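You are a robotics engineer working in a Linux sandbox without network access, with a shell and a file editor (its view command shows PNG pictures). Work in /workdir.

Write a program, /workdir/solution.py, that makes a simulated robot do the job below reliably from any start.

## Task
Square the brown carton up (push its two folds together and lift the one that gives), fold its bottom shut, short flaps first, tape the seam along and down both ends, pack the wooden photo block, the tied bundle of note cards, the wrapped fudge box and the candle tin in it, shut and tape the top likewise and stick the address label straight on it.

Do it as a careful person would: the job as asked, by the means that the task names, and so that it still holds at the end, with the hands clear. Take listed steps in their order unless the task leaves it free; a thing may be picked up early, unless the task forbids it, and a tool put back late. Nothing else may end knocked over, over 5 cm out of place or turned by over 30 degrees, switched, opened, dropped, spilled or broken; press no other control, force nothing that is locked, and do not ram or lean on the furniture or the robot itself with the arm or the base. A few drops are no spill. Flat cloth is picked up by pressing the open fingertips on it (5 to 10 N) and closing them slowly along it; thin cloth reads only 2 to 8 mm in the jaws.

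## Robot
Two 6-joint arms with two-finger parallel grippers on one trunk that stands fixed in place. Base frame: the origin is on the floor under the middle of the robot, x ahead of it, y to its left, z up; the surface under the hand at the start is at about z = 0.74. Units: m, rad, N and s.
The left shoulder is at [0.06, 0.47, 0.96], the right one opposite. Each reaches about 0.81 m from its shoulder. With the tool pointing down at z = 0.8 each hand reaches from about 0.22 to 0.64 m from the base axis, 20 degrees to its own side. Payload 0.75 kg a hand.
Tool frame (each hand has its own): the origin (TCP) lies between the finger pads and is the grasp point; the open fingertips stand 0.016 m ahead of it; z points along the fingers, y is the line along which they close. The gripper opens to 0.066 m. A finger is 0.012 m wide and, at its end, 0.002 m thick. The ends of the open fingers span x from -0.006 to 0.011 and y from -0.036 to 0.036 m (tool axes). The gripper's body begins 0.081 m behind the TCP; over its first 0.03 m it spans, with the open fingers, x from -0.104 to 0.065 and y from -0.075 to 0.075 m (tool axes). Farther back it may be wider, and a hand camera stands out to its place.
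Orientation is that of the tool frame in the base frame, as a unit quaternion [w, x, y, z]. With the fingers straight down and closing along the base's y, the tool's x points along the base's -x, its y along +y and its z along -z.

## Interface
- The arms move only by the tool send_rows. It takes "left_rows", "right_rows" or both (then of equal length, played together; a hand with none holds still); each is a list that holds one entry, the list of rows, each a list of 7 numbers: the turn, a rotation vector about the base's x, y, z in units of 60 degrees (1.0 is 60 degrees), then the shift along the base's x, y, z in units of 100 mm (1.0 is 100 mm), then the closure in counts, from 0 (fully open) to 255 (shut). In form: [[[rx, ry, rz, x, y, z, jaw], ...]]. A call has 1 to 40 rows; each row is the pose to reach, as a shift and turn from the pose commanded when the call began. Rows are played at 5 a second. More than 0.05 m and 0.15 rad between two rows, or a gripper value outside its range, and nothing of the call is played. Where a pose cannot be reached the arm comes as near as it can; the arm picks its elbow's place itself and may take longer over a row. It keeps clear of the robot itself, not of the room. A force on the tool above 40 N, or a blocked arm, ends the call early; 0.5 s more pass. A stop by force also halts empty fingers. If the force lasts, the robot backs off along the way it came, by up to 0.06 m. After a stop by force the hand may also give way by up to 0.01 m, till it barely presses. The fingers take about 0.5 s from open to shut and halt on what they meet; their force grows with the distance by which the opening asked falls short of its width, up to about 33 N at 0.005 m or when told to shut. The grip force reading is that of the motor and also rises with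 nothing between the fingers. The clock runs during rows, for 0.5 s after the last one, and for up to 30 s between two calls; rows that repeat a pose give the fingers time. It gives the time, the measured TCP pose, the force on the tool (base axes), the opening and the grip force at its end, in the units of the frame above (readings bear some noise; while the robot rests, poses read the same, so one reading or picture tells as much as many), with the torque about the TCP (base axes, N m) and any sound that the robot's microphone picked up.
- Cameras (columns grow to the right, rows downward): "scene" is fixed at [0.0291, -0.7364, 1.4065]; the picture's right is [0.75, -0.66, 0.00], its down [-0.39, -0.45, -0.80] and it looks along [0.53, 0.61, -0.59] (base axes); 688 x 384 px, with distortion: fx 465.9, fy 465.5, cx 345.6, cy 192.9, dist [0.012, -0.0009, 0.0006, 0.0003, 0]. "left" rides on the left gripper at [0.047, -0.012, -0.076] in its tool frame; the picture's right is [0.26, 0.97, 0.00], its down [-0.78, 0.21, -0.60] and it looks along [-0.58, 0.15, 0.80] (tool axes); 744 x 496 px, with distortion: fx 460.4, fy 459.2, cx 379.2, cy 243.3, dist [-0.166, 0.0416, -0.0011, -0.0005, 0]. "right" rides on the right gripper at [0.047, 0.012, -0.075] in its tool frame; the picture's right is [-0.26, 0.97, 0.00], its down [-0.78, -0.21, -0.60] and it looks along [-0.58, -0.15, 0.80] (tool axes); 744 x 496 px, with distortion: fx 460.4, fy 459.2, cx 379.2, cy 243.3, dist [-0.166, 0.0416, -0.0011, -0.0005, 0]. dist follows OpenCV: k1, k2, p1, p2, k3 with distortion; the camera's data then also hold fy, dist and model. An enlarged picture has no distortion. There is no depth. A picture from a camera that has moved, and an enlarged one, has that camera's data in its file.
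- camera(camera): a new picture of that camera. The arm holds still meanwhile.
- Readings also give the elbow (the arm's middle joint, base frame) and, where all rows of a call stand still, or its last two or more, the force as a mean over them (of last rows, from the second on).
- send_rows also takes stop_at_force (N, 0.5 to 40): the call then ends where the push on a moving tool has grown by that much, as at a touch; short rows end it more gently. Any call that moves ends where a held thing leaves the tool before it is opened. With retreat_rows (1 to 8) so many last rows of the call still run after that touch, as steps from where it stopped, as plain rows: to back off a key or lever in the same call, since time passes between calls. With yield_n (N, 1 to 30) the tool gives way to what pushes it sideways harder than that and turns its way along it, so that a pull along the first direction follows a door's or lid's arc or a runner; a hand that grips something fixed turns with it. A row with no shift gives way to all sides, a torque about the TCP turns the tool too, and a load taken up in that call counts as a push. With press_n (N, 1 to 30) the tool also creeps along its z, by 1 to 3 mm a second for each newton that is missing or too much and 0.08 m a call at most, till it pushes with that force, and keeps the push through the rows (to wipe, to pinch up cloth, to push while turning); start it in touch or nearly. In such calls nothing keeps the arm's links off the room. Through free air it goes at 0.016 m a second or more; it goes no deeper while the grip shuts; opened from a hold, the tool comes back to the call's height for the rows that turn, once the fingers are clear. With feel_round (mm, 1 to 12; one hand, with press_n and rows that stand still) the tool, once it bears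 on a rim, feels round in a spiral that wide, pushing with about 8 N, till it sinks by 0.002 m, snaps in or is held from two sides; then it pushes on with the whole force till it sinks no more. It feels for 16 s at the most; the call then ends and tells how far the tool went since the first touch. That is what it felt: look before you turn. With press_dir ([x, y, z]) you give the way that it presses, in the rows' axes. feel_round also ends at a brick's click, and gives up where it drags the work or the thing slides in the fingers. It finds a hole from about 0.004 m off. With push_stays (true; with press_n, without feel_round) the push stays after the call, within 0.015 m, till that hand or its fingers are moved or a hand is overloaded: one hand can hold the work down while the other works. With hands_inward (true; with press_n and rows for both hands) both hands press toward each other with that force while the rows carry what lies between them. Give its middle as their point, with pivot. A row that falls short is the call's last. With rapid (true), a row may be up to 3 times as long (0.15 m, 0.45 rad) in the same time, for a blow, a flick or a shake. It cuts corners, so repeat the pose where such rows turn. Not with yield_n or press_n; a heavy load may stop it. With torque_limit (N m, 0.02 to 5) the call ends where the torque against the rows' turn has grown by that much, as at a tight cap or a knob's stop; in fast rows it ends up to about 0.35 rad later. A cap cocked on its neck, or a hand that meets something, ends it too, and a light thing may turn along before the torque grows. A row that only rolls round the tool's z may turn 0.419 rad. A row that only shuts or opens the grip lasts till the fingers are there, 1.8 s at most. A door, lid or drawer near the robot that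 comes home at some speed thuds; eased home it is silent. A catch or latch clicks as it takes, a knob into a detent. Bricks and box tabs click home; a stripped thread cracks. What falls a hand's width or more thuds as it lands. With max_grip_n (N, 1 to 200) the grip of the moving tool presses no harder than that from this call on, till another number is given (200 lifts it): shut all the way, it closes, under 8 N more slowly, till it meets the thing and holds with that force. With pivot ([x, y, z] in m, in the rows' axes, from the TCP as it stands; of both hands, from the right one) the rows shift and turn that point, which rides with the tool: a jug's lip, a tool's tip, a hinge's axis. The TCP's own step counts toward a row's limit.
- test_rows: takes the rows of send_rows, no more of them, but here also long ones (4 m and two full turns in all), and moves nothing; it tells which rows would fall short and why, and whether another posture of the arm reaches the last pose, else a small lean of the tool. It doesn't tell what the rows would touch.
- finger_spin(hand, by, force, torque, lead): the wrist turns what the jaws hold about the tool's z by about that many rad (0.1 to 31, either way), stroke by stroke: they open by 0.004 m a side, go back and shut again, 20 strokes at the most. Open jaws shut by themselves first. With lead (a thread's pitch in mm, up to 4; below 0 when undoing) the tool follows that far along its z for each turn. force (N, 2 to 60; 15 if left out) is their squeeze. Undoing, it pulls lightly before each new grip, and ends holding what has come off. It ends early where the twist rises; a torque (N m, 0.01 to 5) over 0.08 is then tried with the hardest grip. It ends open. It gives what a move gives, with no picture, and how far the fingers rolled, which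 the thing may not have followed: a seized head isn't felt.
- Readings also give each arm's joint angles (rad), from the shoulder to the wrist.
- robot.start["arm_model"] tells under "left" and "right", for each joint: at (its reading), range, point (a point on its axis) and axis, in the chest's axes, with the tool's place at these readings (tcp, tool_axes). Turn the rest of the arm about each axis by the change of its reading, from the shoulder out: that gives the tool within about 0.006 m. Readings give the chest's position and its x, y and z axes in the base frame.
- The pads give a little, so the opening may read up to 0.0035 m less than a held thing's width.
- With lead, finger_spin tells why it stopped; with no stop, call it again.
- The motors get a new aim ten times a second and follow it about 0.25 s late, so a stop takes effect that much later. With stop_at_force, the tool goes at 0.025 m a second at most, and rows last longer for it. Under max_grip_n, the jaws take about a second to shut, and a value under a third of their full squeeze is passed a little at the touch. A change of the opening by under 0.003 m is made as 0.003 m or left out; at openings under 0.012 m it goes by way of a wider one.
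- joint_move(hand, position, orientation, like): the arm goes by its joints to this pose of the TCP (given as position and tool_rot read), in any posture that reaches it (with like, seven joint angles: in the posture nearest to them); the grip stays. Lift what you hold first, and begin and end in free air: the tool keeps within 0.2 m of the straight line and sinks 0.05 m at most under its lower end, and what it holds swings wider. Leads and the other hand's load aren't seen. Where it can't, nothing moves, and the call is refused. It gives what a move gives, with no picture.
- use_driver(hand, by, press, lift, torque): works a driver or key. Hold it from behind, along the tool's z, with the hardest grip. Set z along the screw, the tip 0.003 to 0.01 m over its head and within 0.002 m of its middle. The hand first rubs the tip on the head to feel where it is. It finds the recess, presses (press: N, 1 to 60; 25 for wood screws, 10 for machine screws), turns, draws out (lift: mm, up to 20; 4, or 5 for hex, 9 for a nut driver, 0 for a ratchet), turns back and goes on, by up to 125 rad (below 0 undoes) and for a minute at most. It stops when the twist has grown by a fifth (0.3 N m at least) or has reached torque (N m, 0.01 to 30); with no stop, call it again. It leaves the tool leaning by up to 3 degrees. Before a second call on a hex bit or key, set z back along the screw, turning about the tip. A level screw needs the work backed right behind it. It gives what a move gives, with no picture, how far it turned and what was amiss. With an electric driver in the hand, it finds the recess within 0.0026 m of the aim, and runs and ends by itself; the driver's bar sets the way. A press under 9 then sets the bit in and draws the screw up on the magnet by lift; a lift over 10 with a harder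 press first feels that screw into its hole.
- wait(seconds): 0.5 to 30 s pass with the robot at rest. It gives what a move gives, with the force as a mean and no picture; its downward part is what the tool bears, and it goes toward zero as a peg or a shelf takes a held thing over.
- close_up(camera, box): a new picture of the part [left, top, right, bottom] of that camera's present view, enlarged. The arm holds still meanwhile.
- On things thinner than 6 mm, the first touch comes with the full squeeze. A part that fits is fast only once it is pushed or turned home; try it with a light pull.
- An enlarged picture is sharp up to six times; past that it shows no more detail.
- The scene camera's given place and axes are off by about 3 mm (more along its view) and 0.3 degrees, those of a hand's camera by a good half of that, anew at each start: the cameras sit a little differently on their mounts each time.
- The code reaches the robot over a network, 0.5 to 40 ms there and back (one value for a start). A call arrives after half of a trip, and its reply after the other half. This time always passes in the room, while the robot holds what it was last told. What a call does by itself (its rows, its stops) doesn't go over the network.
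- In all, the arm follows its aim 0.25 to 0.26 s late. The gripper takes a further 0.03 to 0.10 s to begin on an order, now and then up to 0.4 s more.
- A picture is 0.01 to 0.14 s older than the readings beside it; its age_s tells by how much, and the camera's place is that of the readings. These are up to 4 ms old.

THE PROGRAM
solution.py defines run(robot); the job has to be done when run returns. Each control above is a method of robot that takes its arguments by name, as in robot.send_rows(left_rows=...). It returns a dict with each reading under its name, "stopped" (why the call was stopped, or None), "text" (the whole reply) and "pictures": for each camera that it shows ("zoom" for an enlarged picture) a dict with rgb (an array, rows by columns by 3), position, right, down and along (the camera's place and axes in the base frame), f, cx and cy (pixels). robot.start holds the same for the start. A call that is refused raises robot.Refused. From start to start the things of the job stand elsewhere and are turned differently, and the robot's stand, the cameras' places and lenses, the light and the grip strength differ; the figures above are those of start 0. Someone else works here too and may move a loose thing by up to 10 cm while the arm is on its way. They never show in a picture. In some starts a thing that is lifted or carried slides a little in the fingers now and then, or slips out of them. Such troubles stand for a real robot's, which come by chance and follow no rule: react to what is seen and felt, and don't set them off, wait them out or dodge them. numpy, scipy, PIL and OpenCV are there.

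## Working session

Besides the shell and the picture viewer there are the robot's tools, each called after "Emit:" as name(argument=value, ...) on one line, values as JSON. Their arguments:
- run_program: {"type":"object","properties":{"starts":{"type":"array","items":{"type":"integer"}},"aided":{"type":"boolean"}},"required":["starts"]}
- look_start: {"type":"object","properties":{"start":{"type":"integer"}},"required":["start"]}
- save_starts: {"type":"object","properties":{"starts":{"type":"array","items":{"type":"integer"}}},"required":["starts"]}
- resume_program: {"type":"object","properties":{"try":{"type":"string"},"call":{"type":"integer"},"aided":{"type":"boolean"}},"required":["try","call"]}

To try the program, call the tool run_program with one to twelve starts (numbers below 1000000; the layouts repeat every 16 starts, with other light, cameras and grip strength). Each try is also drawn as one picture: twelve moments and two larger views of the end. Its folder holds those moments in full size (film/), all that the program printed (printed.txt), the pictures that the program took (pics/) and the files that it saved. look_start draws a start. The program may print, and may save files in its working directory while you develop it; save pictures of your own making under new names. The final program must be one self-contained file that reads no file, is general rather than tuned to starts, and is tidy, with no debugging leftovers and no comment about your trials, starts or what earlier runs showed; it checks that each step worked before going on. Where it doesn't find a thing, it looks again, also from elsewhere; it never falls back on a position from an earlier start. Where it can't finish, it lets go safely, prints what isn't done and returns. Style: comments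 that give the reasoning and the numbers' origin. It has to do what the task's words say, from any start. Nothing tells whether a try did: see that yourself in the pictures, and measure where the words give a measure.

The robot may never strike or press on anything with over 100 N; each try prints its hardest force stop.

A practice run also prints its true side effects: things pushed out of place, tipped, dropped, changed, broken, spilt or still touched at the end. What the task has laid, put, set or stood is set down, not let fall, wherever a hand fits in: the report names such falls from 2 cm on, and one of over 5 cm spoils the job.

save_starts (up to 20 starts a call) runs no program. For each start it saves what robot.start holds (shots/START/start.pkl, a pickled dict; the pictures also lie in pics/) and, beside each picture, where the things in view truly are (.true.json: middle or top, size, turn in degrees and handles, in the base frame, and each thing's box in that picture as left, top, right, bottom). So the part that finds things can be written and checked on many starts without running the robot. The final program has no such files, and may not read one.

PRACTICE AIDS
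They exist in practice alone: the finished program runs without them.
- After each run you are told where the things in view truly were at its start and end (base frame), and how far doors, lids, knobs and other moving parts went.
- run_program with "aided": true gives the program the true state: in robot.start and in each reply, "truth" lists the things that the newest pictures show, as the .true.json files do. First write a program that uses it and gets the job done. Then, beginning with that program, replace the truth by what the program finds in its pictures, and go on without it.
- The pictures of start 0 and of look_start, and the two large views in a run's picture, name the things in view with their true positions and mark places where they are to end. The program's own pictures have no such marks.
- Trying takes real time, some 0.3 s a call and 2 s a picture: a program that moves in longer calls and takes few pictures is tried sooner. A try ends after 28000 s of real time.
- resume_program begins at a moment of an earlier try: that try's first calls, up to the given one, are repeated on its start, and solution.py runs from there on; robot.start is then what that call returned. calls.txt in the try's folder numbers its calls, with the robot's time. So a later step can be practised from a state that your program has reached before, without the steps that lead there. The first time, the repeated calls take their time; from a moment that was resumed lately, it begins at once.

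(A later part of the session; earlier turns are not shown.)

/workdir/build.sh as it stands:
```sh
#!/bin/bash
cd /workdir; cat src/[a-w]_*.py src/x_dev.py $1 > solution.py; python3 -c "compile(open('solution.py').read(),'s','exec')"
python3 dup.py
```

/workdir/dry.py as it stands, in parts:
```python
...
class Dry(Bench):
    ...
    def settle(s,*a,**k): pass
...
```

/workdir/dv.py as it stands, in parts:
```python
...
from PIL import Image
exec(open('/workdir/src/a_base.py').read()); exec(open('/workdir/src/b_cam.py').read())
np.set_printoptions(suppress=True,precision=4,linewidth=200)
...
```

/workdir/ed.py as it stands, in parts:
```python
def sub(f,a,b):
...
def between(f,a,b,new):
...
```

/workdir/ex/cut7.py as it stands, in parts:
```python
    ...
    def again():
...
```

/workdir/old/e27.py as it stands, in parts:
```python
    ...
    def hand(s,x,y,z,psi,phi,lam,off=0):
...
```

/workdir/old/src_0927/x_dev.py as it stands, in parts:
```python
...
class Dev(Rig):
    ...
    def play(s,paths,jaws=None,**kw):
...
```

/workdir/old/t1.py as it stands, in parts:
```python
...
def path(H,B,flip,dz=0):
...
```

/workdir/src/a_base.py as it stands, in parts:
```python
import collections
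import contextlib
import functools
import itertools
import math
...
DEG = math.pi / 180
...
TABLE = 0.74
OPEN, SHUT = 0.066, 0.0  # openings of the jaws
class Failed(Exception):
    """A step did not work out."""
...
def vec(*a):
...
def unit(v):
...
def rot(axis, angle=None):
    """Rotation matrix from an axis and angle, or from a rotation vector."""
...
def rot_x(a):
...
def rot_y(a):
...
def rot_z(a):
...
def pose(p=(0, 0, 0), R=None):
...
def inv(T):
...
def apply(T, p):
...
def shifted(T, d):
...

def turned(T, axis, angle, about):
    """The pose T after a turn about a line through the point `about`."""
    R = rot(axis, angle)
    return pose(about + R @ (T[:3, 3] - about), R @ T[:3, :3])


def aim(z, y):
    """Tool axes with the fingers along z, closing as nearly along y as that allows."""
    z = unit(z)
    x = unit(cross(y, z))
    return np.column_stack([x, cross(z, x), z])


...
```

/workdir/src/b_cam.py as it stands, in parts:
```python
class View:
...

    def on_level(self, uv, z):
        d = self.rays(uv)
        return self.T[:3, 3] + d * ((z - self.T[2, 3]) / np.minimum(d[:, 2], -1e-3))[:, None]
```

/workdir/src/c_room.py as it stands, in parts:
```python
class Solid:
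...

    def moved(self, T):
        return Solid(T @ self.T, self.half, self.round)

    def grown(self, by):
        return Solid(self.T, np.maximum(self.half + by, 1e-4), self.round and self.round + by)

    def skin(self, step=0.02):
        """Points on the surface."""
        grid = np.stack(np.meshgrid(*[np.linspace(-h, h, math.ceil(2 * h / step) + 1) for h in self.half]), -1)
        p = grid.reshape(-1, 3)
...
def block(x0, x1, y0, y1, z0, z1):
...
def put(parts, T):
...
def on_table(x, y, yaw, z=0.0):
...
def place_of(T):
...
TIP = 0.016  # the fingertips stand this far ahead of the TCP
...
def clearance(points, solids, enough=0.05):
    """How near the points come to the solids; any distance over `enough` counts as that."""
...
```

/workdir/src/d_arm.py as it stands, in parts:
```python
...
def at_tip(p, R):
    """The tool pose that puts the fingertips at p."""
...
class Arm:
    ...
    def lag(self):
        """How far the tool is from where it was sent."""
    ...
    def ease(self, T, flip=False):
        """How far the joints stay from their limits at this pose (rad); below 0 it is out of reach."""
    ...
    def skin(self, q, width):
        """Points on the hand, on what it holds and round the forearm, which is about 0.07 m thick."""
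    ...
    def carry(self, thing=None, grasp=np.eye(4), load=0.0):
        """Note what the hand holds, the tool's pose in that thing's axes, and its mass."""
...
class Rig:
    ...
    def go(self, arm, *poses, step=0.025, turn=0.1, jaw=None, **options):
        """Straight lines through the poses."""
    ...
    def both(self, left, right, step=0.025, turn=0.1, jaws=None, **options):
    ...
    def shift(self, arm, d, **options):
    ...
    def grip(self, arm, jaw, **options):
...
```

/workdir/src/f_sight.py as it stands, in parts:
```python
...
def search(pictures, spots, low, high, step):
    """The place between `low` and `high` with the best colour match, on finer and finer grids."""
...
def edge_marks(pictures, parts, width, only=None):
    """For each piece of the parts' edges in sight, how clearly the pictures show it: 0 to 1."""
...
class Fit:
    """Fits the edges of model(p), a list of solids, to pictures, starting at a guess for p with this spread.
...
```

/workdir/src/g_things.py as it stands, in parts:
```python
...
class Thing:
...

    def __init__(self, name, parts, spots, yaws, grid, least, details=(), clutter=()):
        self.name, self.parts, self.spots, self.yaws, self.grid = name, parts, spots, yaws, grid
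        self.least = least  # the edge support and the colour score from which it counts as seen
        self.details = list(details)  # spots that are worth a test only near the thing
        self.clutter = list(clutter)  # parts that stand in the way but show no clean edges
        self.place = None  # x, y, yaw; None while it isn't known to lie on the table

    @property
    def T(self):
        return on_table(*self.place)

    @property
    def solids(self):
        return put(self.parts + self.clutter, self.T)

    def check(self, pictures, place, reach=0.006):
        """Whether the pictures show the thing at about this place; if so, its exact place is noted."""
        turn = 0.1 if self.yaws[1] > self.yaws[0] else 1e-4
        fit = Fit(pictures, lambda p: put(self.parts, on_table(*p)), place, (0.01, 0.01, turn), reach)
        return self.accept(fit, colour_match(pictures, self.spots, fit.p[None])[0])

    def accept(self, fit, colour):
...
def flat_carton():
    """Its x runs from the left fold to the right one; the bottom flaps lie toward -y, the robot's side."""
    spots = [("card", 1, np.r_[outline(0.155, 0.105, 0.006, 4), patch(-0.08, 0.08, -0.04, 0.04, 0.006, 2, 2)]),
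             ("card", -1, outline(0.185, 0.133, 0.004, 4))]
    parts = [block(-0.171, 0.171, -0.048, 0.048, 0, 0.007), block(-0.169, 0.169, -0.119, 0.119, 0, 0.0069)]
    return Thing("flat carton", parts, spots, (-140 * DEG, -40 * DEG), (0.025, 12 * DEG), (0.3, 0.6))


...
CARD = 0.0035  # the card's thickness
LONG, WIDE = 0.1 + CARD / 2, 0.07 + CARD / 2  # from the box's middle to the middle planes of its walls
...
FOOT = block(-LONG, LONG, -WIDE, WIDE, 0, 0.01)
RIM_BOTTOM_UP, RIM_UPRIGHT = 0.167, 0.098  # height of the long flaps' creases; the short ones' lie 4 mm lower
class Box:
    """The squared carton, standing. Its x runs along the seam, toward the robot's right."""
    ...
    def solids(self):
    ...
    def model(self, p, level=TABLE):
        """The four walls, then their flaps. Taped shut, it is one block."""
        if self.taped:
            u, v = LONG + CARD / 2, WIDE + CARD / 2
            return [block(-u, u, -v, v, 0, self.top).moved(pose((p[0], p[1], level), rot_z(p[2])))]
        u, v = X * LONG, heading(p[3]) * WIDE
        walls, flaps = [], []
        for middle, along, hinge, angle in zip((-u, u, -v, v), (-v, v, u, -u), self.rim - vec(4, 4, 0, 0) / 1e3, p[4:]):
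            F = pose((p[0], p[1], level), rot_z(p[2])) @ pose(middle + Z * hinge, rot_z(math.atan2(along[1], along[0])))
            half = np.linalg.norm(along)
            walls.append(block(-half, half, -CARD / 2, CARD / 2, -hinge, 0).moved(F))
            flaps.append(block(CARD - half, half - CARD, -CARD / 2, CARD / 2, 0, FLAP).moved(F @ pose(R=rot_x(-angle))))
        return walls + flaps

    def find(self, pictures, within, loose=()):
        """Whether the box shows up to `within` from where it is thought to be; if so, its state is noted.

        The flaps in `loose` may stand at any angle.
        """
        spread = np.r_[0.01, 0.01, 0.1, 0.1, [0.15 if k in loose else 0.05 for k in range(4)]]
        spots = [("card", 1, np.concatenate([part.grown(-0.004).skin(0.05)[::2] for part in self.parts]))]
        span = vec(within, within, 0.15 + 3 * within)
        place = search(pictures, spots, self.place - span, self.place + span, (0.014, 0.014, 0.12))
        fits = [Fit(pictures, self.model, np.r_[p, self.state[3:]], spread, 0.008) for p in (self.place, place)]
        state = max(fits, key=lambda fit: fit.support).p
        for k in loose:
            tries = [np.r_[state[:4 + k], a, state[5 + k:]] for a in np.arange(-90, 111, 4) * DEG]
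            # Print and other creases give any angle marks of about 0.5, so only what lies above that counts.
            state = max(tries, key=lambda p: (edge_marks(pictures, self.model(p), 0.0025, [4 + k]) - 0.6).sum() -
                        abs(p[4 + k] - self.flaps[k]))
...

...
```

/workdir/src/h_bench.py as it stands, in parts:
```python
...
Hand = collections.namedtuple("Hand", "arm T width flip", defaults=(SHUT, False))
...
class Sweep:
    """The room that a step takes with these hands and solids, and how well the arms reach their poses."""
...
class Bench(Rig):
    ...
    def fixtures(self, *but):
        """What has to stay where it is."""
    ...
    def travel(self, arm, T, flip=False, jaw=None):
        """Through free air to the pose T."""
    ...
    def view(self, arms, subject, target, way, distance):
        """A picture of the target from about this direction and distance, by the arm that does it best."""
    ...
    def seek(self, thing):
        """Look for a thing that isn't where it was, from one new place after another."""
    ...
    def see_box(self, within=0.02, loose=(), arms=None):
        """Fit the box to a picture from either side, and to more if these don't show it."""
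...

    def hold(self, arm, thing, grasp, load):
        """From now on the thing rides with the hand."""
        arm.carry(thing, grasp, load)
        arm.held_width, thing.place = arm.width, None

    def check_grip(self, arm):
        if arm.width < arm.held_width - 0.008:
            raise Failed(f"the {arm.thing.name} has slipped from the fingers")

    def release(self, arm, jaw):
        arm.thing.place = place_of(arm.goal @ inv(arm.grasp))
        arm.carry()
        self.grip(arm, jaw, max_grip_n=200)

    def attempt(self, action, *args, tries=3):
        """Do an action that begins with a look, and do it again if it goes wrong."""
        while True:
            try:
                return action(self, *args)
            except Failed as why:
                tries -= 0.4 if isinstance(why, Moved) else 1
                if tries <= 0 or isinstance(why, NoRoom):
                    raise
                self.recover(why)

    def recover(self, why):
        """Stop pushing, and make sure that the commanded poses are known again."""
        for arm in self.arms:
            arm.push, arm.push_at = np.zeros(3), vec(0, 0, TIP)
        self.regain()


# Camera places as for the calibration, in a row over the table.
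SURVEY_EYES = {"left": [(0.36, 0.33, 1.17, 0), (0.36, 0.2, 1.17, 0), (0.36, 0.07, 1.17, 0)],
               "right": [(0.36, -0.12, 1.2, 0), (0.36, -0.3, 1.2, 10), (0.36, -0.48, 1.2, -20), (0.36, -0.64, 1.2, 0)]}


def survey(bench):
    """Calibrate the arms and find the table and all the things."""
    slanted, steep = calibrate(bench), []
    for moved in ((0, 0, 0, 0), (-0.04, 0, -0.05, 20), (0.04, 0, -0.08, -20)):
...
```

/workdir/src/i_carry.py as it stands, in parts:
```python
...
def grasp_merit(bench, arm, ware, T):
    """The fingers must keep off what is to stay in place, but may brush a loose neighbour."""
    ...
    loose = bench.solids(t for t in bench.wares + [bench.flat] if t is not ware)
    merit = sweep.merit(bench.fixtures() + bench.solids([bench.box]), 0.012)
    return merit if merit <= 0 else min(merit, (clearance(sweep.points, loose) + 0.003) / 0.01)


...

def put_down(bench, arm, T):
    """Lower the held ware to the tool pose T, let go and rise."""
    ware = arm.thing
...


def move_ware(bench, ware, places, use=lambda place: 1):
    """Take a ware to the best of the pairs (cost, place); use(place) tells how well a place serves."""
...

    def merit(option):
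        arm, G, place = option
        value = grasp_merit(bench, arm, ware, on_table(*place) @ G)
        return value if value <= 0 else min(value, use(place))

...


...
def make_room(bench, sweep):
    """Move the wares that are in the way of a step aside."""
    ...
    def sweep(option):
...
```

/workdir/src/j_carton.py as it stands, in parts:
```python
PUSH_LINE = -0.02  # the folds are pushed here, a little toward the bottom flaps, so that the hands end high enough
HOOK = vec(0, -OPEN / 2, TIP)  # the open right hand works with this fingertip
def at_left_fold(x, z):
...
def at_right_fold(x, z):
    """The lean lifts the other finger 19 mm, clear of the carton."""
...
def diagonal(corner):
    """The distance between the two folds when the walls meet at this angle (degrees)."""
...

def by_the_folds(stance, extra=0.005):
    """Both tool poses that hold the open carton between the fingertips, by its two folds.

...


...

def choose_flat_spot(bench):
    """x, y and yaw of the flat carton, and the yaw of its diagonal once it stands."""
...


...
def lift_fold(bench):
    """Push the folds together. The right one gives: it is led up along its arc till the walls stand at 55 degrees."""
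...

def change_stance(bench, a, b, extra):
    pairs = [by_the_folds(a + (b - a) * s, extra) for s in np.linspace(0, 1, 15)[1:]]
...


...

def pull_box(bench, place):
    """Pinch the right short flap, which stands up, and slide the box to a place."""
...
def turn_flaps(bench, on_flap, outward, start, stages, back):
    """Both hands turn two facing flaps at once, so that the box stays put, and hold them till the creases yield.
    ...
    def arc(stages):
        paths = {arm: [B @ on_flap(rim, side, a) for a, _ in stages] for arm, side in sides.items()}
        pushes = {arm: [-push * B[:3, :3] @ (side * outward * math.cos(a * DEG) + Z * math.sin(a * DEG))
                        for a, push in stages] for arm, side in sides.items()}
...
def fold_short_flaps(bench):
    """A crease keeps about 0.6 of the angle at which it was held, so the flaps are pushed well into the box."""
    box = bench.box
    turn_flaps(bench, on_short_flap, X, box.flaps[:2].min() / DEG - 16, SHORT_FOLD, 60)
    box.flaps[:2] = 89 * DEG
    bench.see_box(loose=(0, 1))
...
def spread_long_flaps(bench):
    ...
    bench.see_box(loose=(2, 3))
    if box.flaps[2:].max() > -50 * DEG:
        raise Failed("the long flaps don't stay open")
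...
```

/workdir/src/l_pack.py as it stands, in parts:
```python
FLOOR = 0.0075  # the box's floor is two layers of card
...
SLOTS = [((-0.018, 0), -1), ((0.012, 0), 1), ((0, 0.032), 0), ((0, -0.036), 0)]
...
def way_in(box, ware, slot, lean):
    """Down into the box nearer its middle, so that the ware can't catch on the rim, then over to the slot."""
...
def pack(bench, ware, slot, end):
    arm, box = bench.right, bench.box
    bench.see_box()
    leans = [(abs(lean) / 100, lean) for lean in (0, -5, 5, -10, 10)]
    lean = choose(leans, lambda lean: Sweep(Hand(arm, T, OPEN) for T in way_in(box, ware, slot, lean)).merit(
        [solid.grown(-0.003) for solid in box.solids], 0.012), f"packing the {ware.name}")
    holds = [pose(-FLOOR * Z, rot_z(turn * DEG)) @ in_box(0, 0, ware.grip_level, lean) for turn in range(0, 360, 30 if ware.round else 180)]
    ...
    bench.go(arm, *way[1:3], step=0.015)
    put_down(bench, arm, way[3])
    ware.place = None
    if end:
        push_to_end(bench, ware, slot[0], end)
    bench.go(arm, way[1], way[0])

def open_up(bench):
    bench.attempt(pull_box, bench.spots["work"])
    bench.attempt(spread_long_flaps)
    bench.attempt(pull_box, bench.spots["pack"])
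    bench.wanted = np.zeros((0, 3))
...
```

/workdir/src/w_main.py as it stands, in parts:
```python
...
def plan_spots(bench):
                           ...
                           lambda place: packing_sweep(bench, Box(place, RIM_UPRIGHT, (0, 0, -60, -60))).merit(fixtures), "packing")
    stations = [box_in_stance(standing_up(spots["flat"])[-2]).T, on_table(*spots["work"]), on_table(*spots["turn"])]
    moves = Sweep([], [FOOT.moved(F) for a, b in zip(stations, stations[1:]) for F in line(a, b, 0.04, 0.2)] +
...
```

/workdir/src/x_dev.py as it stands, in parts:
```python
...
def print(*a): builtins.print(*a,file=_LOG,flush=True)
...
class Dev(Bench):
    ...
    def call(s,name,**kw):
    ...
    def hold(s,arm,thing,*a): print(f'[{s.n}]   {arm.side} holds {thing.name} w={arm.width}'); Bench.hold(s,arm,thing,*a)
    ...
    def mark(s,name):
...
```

View /workdir/v/m.png

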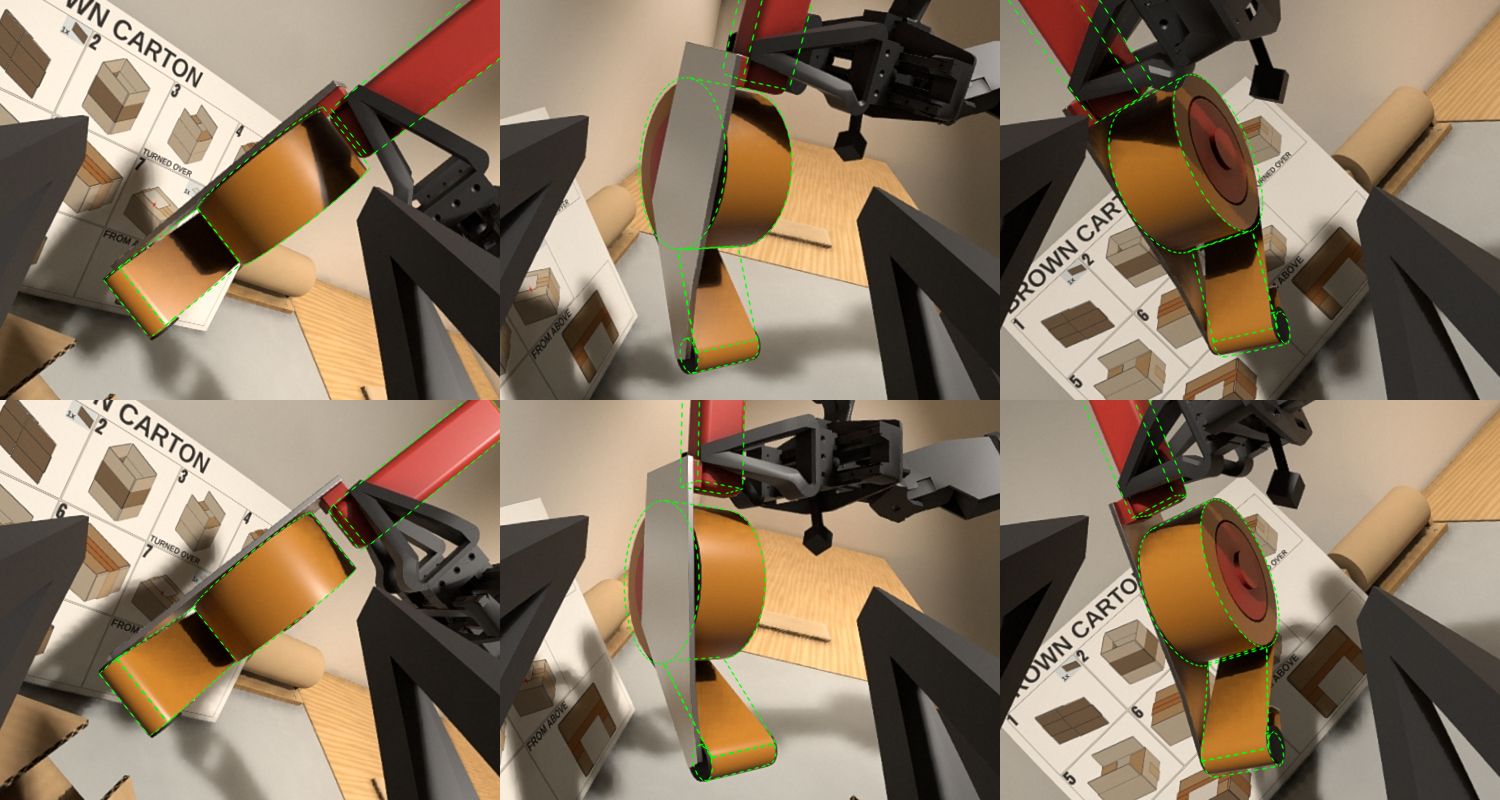

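```bash
cd /workdir && cp -r src old/src_082 && python - <<'E'
from ed import *
# ---- unused
between('a_base.py','def turned(','def aim(','')
between('b_cam.py','\n    def on_level',None,'')
open('src/x_dev.py','a').write('''def turned(T, axis, angle, about):
    R = rot(axis, angle)
    return pose(about + R @ (T[:3, 3] - about), R @ T[:3, :3])
''')
# ---- things
sub('g_things.py','''        self.place = None  # x, y, yaw; None while it isn't known to lie on the table
''','''        self.place = None  # x, y, yaw; None while it isn't known to lie on the table
        self.fallen = False  # it has slipped from the fingers, and its place is only a guess
''')
sub('g_things.py','''    def check(self, pictures, place, reach=0.006):''','''    def moved(self, T):
        """The same thing in another posture or at another level."""
        other = copy.copy(self)
        other.parts, other.clutter = put(self.parts, T), put(self.clutter, T)
        other.spots, other.details = ([(paint, weight, apply(T, p)) for paint, weight, p in spots]
                                      for spots in (self.spots, self.details))
        return other

    def check(self, pictures, place, reach=0.006):''')
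sub('a_base.py','import contextlib\n','import contextlib\nimport copy\n')
sub('g_things.py','(0.025, 12 * DEG), (0.3, 0.6))','(0.025, 12 * DEG), (0.38, 0.6))')
sub('g_things.py','''        """The four walls, then their flaps. Taped shut, it is one block."""
        if self.taped:
            u, v = LONG + CARD / 2, WIDE + CARD / 2
            return [block(-u, u, -v, v, 0, self.top).moved(pose((p[0], p[1], level), rot_z(p[2])))]
''','''        """The four walls, then their flaps. Taped shut, it is one block and the tape, which is 0.048 m wide."""
        if self.taped:
            u, v = LONG + CARD / 2, WIDE + CARD / 2
            parts = [block(-u, u, -v, v, 0, self.top), block(-u, u, -0.024, 0.024, self.top - 0.06, self.top)]
            return put(parts, pose((p[0], p[1], level), rot_z(p[2])))
''')
between('g_things.py','    def find(self, pictures, within, loose=()):',None,'''    def fit(self, pictures, within, loose):
        """The best fit up to `within` from where the box is thought to be; the flaps in `loose` may stand anyhow."""
        spread = np.r_[0.01, 0.01, 0.1, 0.1, [0.15 if k in loose else 0.05 for k in range(4)]]
        spots = [("card", 1, np.concatenate([part.grown(-0.004).skin(0.05)[::2] for part in self.parts]))]
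        span = vec(within, within, 0.15 + 3 * within)
        place = search(pictures, spots, self.place - span, self.place + span, (0.014, 0.014, 0.12))
        guesses = [self.state, np.r_[place, self.state[3:]]]
        if within > 0.05:  # then it may also be turned, or out of square about a diagonal that stays
            guesses += [guesses[1] + np.r_[0, 0, turn - 0.4 * shear, shear, 0, 0, 0, 0] for turn in (-0.5, -0.25, 0, 0.25, 0.5)
                        for shear in ([0] if self.taped else [-0.6, -0.3, 0, 0.3])]
        fits = [Fit(pictures, self.model, guess, spread, 0.008) for guess in guesses]
        state = max(fits, key=lambda fit: fit.support).p
        for k in () if self.taped else loose:
            tries = [np.r_[state[:4 + k], a, state[5 + k:]] for a in np.arange(-90, 111, 4) * DEG]
            # Print and other creases give any angle marks of about 0.5, so only what lies above that counts.
            state = max(tries, key=lambda p: (edge_marks(pictures, self.model(p), 0.0025, [4 + k]) - 0.6).sum() -
                        abs(p[4 + k] - self.flaps[k]))
        return max(fits + [Fit(pictures, self.model, state, spread, 0.004)], key=lambda fit: fit.support)

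    def find(self, pictures, within, loose=()):
        """Whether the box shows; if so, its state is noted. With loose flaps, the tape may have failed to hold them."""
        fit = self.fit(pictures, within, loose)
        if self.taped and loose:
            sprung = Box(self.place, self.rim, (90, 90, 50, 50)).fit(pictures, within, loose)
            if sprung.support > fit.support and sprung.p[6:].min() < 75 * DEG:
                fit, self.taped = sprung, False
        return self.accept(fit)

    def accept(self, fit):
        seen = fit.support > 0.58
        if seen:
            self.place, self.corner, self.flaps = fit.p[:3], fit.p[3], fit.p[4:]
        return seen
''')
# ---- bench
between('h_bench.py','    def hold(self, arm, thing','\n\n# Camera places as for','''    def hold(self, arm, thing, grasp, load):
        """From now on the thing rides with the hand."""
        arm.carry(thing, grasp, load)
        arm.held_width, arm.taken_at, thing.place = arm.width, arm.goal, None

    def check(self, reply, moved):
        """Also watches the grips. What has slipped out is taken to lie under the hand, until it is seen again."""
        lost = []
        for arm in self.arms:
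            left_it = f"{arm.side} hand): the held thing left" in reply["text"]
            if arm.thing and (left_it or arm.width < arm.held_width - 0.008):
                arm.thing.place, arm.thing.fallen = place_of(arm.pose @ inv(arm.grasp)), True
                lost.append(arm.thing.name)
                arm.carry()
        super().check(reply, moved)
        if lost:
            raise Failed(f"the {lost[0]} has slipped from the fingers")

    def release(self, arm, jaw):
        arm.thing.place = place_of(arm.goal @ inv(arm.grasp))
        arm.carry()
        self.grip(arm, jaw, max_grip_n=200)

    def attempt(self, action, *args, tries=4):
        """Do an action that begins with a look, and do it again if it goes wrong."""
        why = None
        while True:
            try:
                if why:
                    self.recover(why)
                return action(self, *args)
            except Failed as trouble:
                why = trouble
                tries -= 0.4 if isinstance(why, Moved) else 1
                if tries <= 0 or isinstance(why, NoRoom):
                    raise

    def recover(self, why):
        """Get back to where any step can begin: nothing pushed, the hands empty, and all things' places known."""
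        empty_hands(self)
        for ware in self.wares:
            if ware.fallen:
                find_fallen(self, ware)
        if self.gun.fallen:
            fetch_fallen_gun(self)
''')
# ---- carry
sub('i_carry.py','''    merit = sweep.merit(bench.fixtures() + bench.solids([bench.box]), 0.012)''','''    merit = sweep.merit([solid.grown(0.003) for solid in bench.fixtures()] + bench.solids([bench.box]), 0.012)''')
between('i_carry.py','def put_down(','def move_ware','''def put_down(bench, arm, T, on_top=False):
    """Lower the held ware to the tool pose T, let go and rise. Tells whether it got down, not onto another thing.

    It may have slid in the fingers by as much as they reach down its sides, and then lands that much earlier.
    """
    ware = arm.thing
    for height in (0.022, 0.011, 0):
        bench.go(arm, shifted(T, height * Z), step=0.012 if height else 0.005)
        if arm.lag[2] > 0.007:
            break
        if height:
            bench.settle(arm, tries=1)
    down = arm.pose[2, 3] - T[2, 3] < 0.016
    if not (down or on_top):
        bench.shift(arm, 0.03 * Z)
        raise Failed(f"the {ware.name} comes down on something")
    bench.release(arm, ware.width + 0.008)
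    bench.shift(arm, 0.035 * Z, step=0.012)
    return down


''')
sub('i_carry.py','''        value = grasp_merit(bench, arm, ware, on_table(*place) @ G)
''','''        value = 1.4 * grasp_merit(bench, arm, ware, on_table(*place) @ G) - 0.4  # here there is a choice, so no tight fit
''')
# ---- pack
sub('l_pack.py','''    arm, box = bench.right, bench.box
    bench.see_box()
''','''    arm, box = bench.right, bench.box
    if ware.place is None:  # it has slipped out over the box and lies in it
        return
    bench.see_box()
''')
sub('l_pack.py','''    put_down(bench, arm, way[3])
    ware.place = None
    if end:
''','''    on_floor = put_down(bench, arm, way[3], on_top=True)
    ware.place = None
    if end and on_floor:
''')
sub('l_pack.py','''def open_up(bench):
    bench.attempt(pull_box, bench.spots["work"])
    bench.attempt(spread_long_flaps)
''','''def find_fallen(bench, ware):
    """A ware that slipped out over the open box is looked for in there first."""
    box = bench.box
    if box and box.rim == RIM_UPRIGHT and clearance(ware.T[None, :3, 3], [FOOT.moved(box.T)]) < 0.03:
        picture = bench.view([bench.right], ware, apply(box.T, FLOOR * Z), Z, 0.34)
        inside = ware.moved(pose(FLOOR * Z))
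        if inside.find([picture], box.place[:2] - 0.08, box.place[:2] + 0.08):
            if clearance(inside.T[None, :3, 3], [FOOT.moved(box.T)]) <= 0:
                ware.place = None
    if ware.place is not None:
        bench.seek(ware)
    ware.fallen = False


def open_up(bench):
    bench.attempt(spread_long_flaps)
''')
# ---- carton
between('j_carton.py','def by_the_folds(','def choose_flat_spot','''def by_the_folds(stance, extra=0.005, hook=OPEN / 2):
    """Both tool poses that hold the open carton between the fingertips, by its two folds.

    A stance is: the corner's angle; the middle's x, y, z; the diagonal's yaw and slope; the roll about it; how far
    each hand leans off it within the carton's section; how far both lean along the folds. Angles are in degrees.
    """
    corner, x, y, z, *angles = stance
    yaw, slope, roll, lean_left, lean_right, rise = np.multiply(angles, DEG)
    M = pose((x, y, z), rot_z(yaw) @ rot_y(-slope) @ rot_x(-roll))
    half = (diagonal(corner) + extra) / 2
    left, right = (M @ at_tip(side * half * X, rot_y(-side * lean) @ rot_z(-side * rise) @ aim(-side * X, side * Z))
                   for side, lean in ((-1, lean_left), (1, lean_right)))
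    return left, right @ pose((0, hook, 0))


OVERBENT = 133  # held at this angle, the corners spring back to a little over square


def standing(corner, x, y, yaw, height=0.0):
    """The stance with the carton standing on its top flaps, or that much higher."""
    return vec(corner, x, y, TABLE + 0.118 - PUSH_LINE + height, yaw, 0, 90, 0, 0, 8)


def standing_up(spot):
    """The stances from just off the table to upright above it.

    Only its own spring keeps the carton between the fingertips. That fades while the creases rest, so they are bent
    on all the way.
    """
    x, y, yaw = spot[0], spot[1] + 0.02, spot[3] / DEG
    return [vec(62, x, y, TABLE + 0.1, -90, 0, 0, 50, 45, 0), vec(70, x, y, TABLE + 0.195, -90, 0, 20, 15, 15, 0),
            standing(84, x, y, -90, 0.057), standing(92, x, y, yaw, 0.04)]


def box_in_stance(stance):
    box = Box((0, 0, 0), RIM_BOTTOM_UP)
    box.corner = stance[0] * DEG
    box.place = vec(stance[1], stance[2], stance[4] * DEG - box.to_fold)
    return box


def squaring_sweep(bench, spot):
    F, stances = on_table(*spot[:3]), standing_up(spot)
    stances += [standing(corner, *stances[-1][[1, 2, 4]]) for corner in (OVERBENT, 65)]
    pairs = [(F @ at_left_fold(-0.184, 0), F @ at_right_fold(0.184, 0)),
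             (F @ at_left_fold(-0.17, 0), F @ at_right_fold(0.11, 0.115))]
    pairs += [by_the_folds(a + (b - a) * s) for a, b in zip(stances, stances[1:]) for s in (0, 0.5, 1)]
    hands = [hand for left, right in pairs for hand in (Hand(bench.left, left), Hand(bench.right, right, OPEN))]
    return Sweep(hands, put(bench.flat.parts, F) + bench.solids(map(box_in_stance, stances[-2:])))


''')
sub('g_things.py','''    @property
    def state(self):''','''    @property
    def to_fold(self):
        """The angle from its x to the diagonal through the two edges that were the flat carton's folds."""
        return math.atan2(WIDE * math.sin(self.corner), LONG + WIDE * math.cos(self.corner))

    @property
    def state(self):''')
between('j_carton.py','def change_stance(','def pull_box','''def change_stance(bench, a, b, hands, steps=14):
    """hands(stance) gives both tool poses."""
    pairs = [hands(a + (b - a) * s) for s in np.linspace(0, 1, steps + 1)[1:]]
    bench.play(dict(zip(bench.arms, zip(*pairs))))


def overbend(bench, stance, hands, clear):
    """Squeeze the standing carton along its diagonal, let the creases yield, and go back to the angle `clear`."""
    bent = np.r_[OVERBENT, stance[1:]]
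    change_stance(bench, stance, bent, hands)
    bench.call("wait", seconds=6)
    change_stance(bench, bent, np.r_[clear, stance[1:]], hands)
    bench.both(*(shifted(arm.goal, 0.15 * Z) for arm in bench.arms))


def open_carton(bench):
    """Open the carton, stand it bottom up and bend its corners."""
    left, right, spot = bench.left, bench.right, bench.spots["flat"]
    make_room(bench, squaring_sweep(bench, spot))
    bench.attempt(drag_flat)
    lift_fold(bench)
    a, b = left.tip, apply(right.pose, HOOK)
    way = unit(b - a)
    hands = functools.partial(by_the_folds, extra=np.linalg.norm(b - a) - diagonal(55))
    slope = math.asin(way[2]) / DEG
    stances = [vec(55, *(a + b) / 2, math.atan2(way[1], way[0]) / DEG, slope, 0, 60 + slope, 73 - slope, 0)]
    stances += standing_up(spot)
    for a, b in zip(stances, stances[1:]):
        change_stance(bench, a, b, hands)
    # The carton may have slid down between the fingertips, so the hands sink only until it stands.
    stance, free = stances[-1], left.lag[2] + right.lag[2]
    for _ in range(5):
        stance = stance + np.r_[2, 0, 0, -0.008, np.zeros(6)]
        bench.both(*hands(stance))
        if left.lag[2] + right.lag[2] - free > 0.011:
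            break
    overbend(bench, stance, hands, 65)
    right.push_at = vec(0, 0, TIP)
    lying, bench.flat.place, bench.box = bench.flat.place, None, box_in_stance(np.r_[92, stance[1:]])
    try:
        bench.see_box(0.04)
    except Failed:
        bench.flat.place, bench.box = lying, None
        raise


def astride(stance):
    """Both hands end-on to the folds, with a fingertip 0.01 m to either side. A sharper edge goes deeper between them."""
    return by_the_folds(stance, -2 * np.interp(stance[0], (45, 90, OVERBENT), (0.016, 0.005, -0.0015)), 0)


def true_up(bench):
    """Bend the corners again unless they stand a little over square; they creep back by some 3 degrees more."""
    box = bench.box
    if box.corner < 91 * DEG:
        stance = standing(box.corner / DEG, *box.place[:2], (box.place[2] + box.to_fold) / DEG)
        outside = [T @ pose(-0.025 * Z) for T in astride(stance)]
        for arm, T in zip(bench.arms, outside):
            bench.travel(arm, shifted(T, 0.05 * Z), jaw=0.02)
        bench.both(*outside)
        bench.settle(*bench.arms)
        bench.both(*astride(stance), step=0.008)
        overbend(bench, stance, astride, 55)
        bench.box = box_in_stance(np.r_[92, stance[1:]])
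        bench.see_box()
        if bench.box.corner < 89.5 * DEG:
            raise Failed("the carton springs back out of square")


def square_up(bench):
    bench.attempt(open_carton, tries=2)
    bench.attempt(true_up)


''')
sub('w_main.py','''    stations = [box_in_stance(standing_up(spots["flat"])[-2]).T,''','''    stations = [box_in_stance(standing_up(spots["flat"])[-1]).T,''')
sub('j_carton.py','''        paths = {arm: [B @ on_flap(rim, side, a) for a, _ in stages] for arm, side in sides.items()}
''','''        paths = {arm: [arm.goal] for arm in sides}
        for (arm, side), (a, _) in itertools.product(sides.items(), stages):
            T = B @ on_flap(rim, side, a)
            paths[arm].append(T if arm.ease(T) > 0 else paths[arm][-1])  # at the end of its reach a hand stays
        paths = {arm: path[1:] for arm, path in paths.items()}
''')
sub('j_carton.py','''    box = bench.box
    turn_flaps(bench, in_long_flap''','''    box = bench.box
    pull_box(bench, bench.spots["work"])
    turn_flaps(bench, in_long_flap''')
sub('j_carton.py','if box.flaps[2:].max() > -50 * DEG:','if box.flaps[2:].max() > -46 * DEG:')
E
cat > t5.py <<'E'
from lib import *
d=mark('082_start37',9); 
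for a in (-60,-52,-46,-42,-38):
    box=Box(d.spots['pack'],RIM_UPRIGHT,(0,0,a,-60)); b2=Box(d.spots['pack'],RIM_UPRIGHT,(0,0,-60,a))
    print(a,[[round(max(Sweep(Hand(d.right,T,OPEN) for T in way_in(b,w,s,l)).merit([x.grown(-0.003) for x in b.solids],0.012) for l in (0,-5,5,-10,10)),2) for w,(s,_) in zip(d.wares,SLOTS)] for b in (box,b2)])
E
export OMP_NUM_THREADS=1 OPENBLAS_NUM_THREADS=1; python t5.py
```

```text
-60 [[np.float64(0.67), np.float64(0.56), 1.0, np.float64(0.88)], [np.float64(0.67), np.float64(0.56), 1.0, np.float64(0.88)]]
-52 [[np.float64(0.67), np.float64(0.56), 1.0, np.float64(0.61)], [np.float64(0.57), np.float64(0.56), 1.0, np.float64(0.7)]]
-46 [[np.float64(0.67), np.float64(0.56), 1.0, np.float64(0.39)], [np.float64(0.38), np.float64(0.28), np.float64(0.94), np.float64(0.49)]]
-42 [[np.float64(0.67), np.float64(0.56), 1.0, np.float64(0.47)], [np.float64(0.18), np.float64(0.4), np.float64(0.6), np.float64(0.34)]]
-38 [[np.float64(0.67), np.float64(0.56), 1.0, np.float64(0.3)], [np.float64(0.44), np.float64(0.49), np.float64(0.61), np.float64(0.3)]]
```

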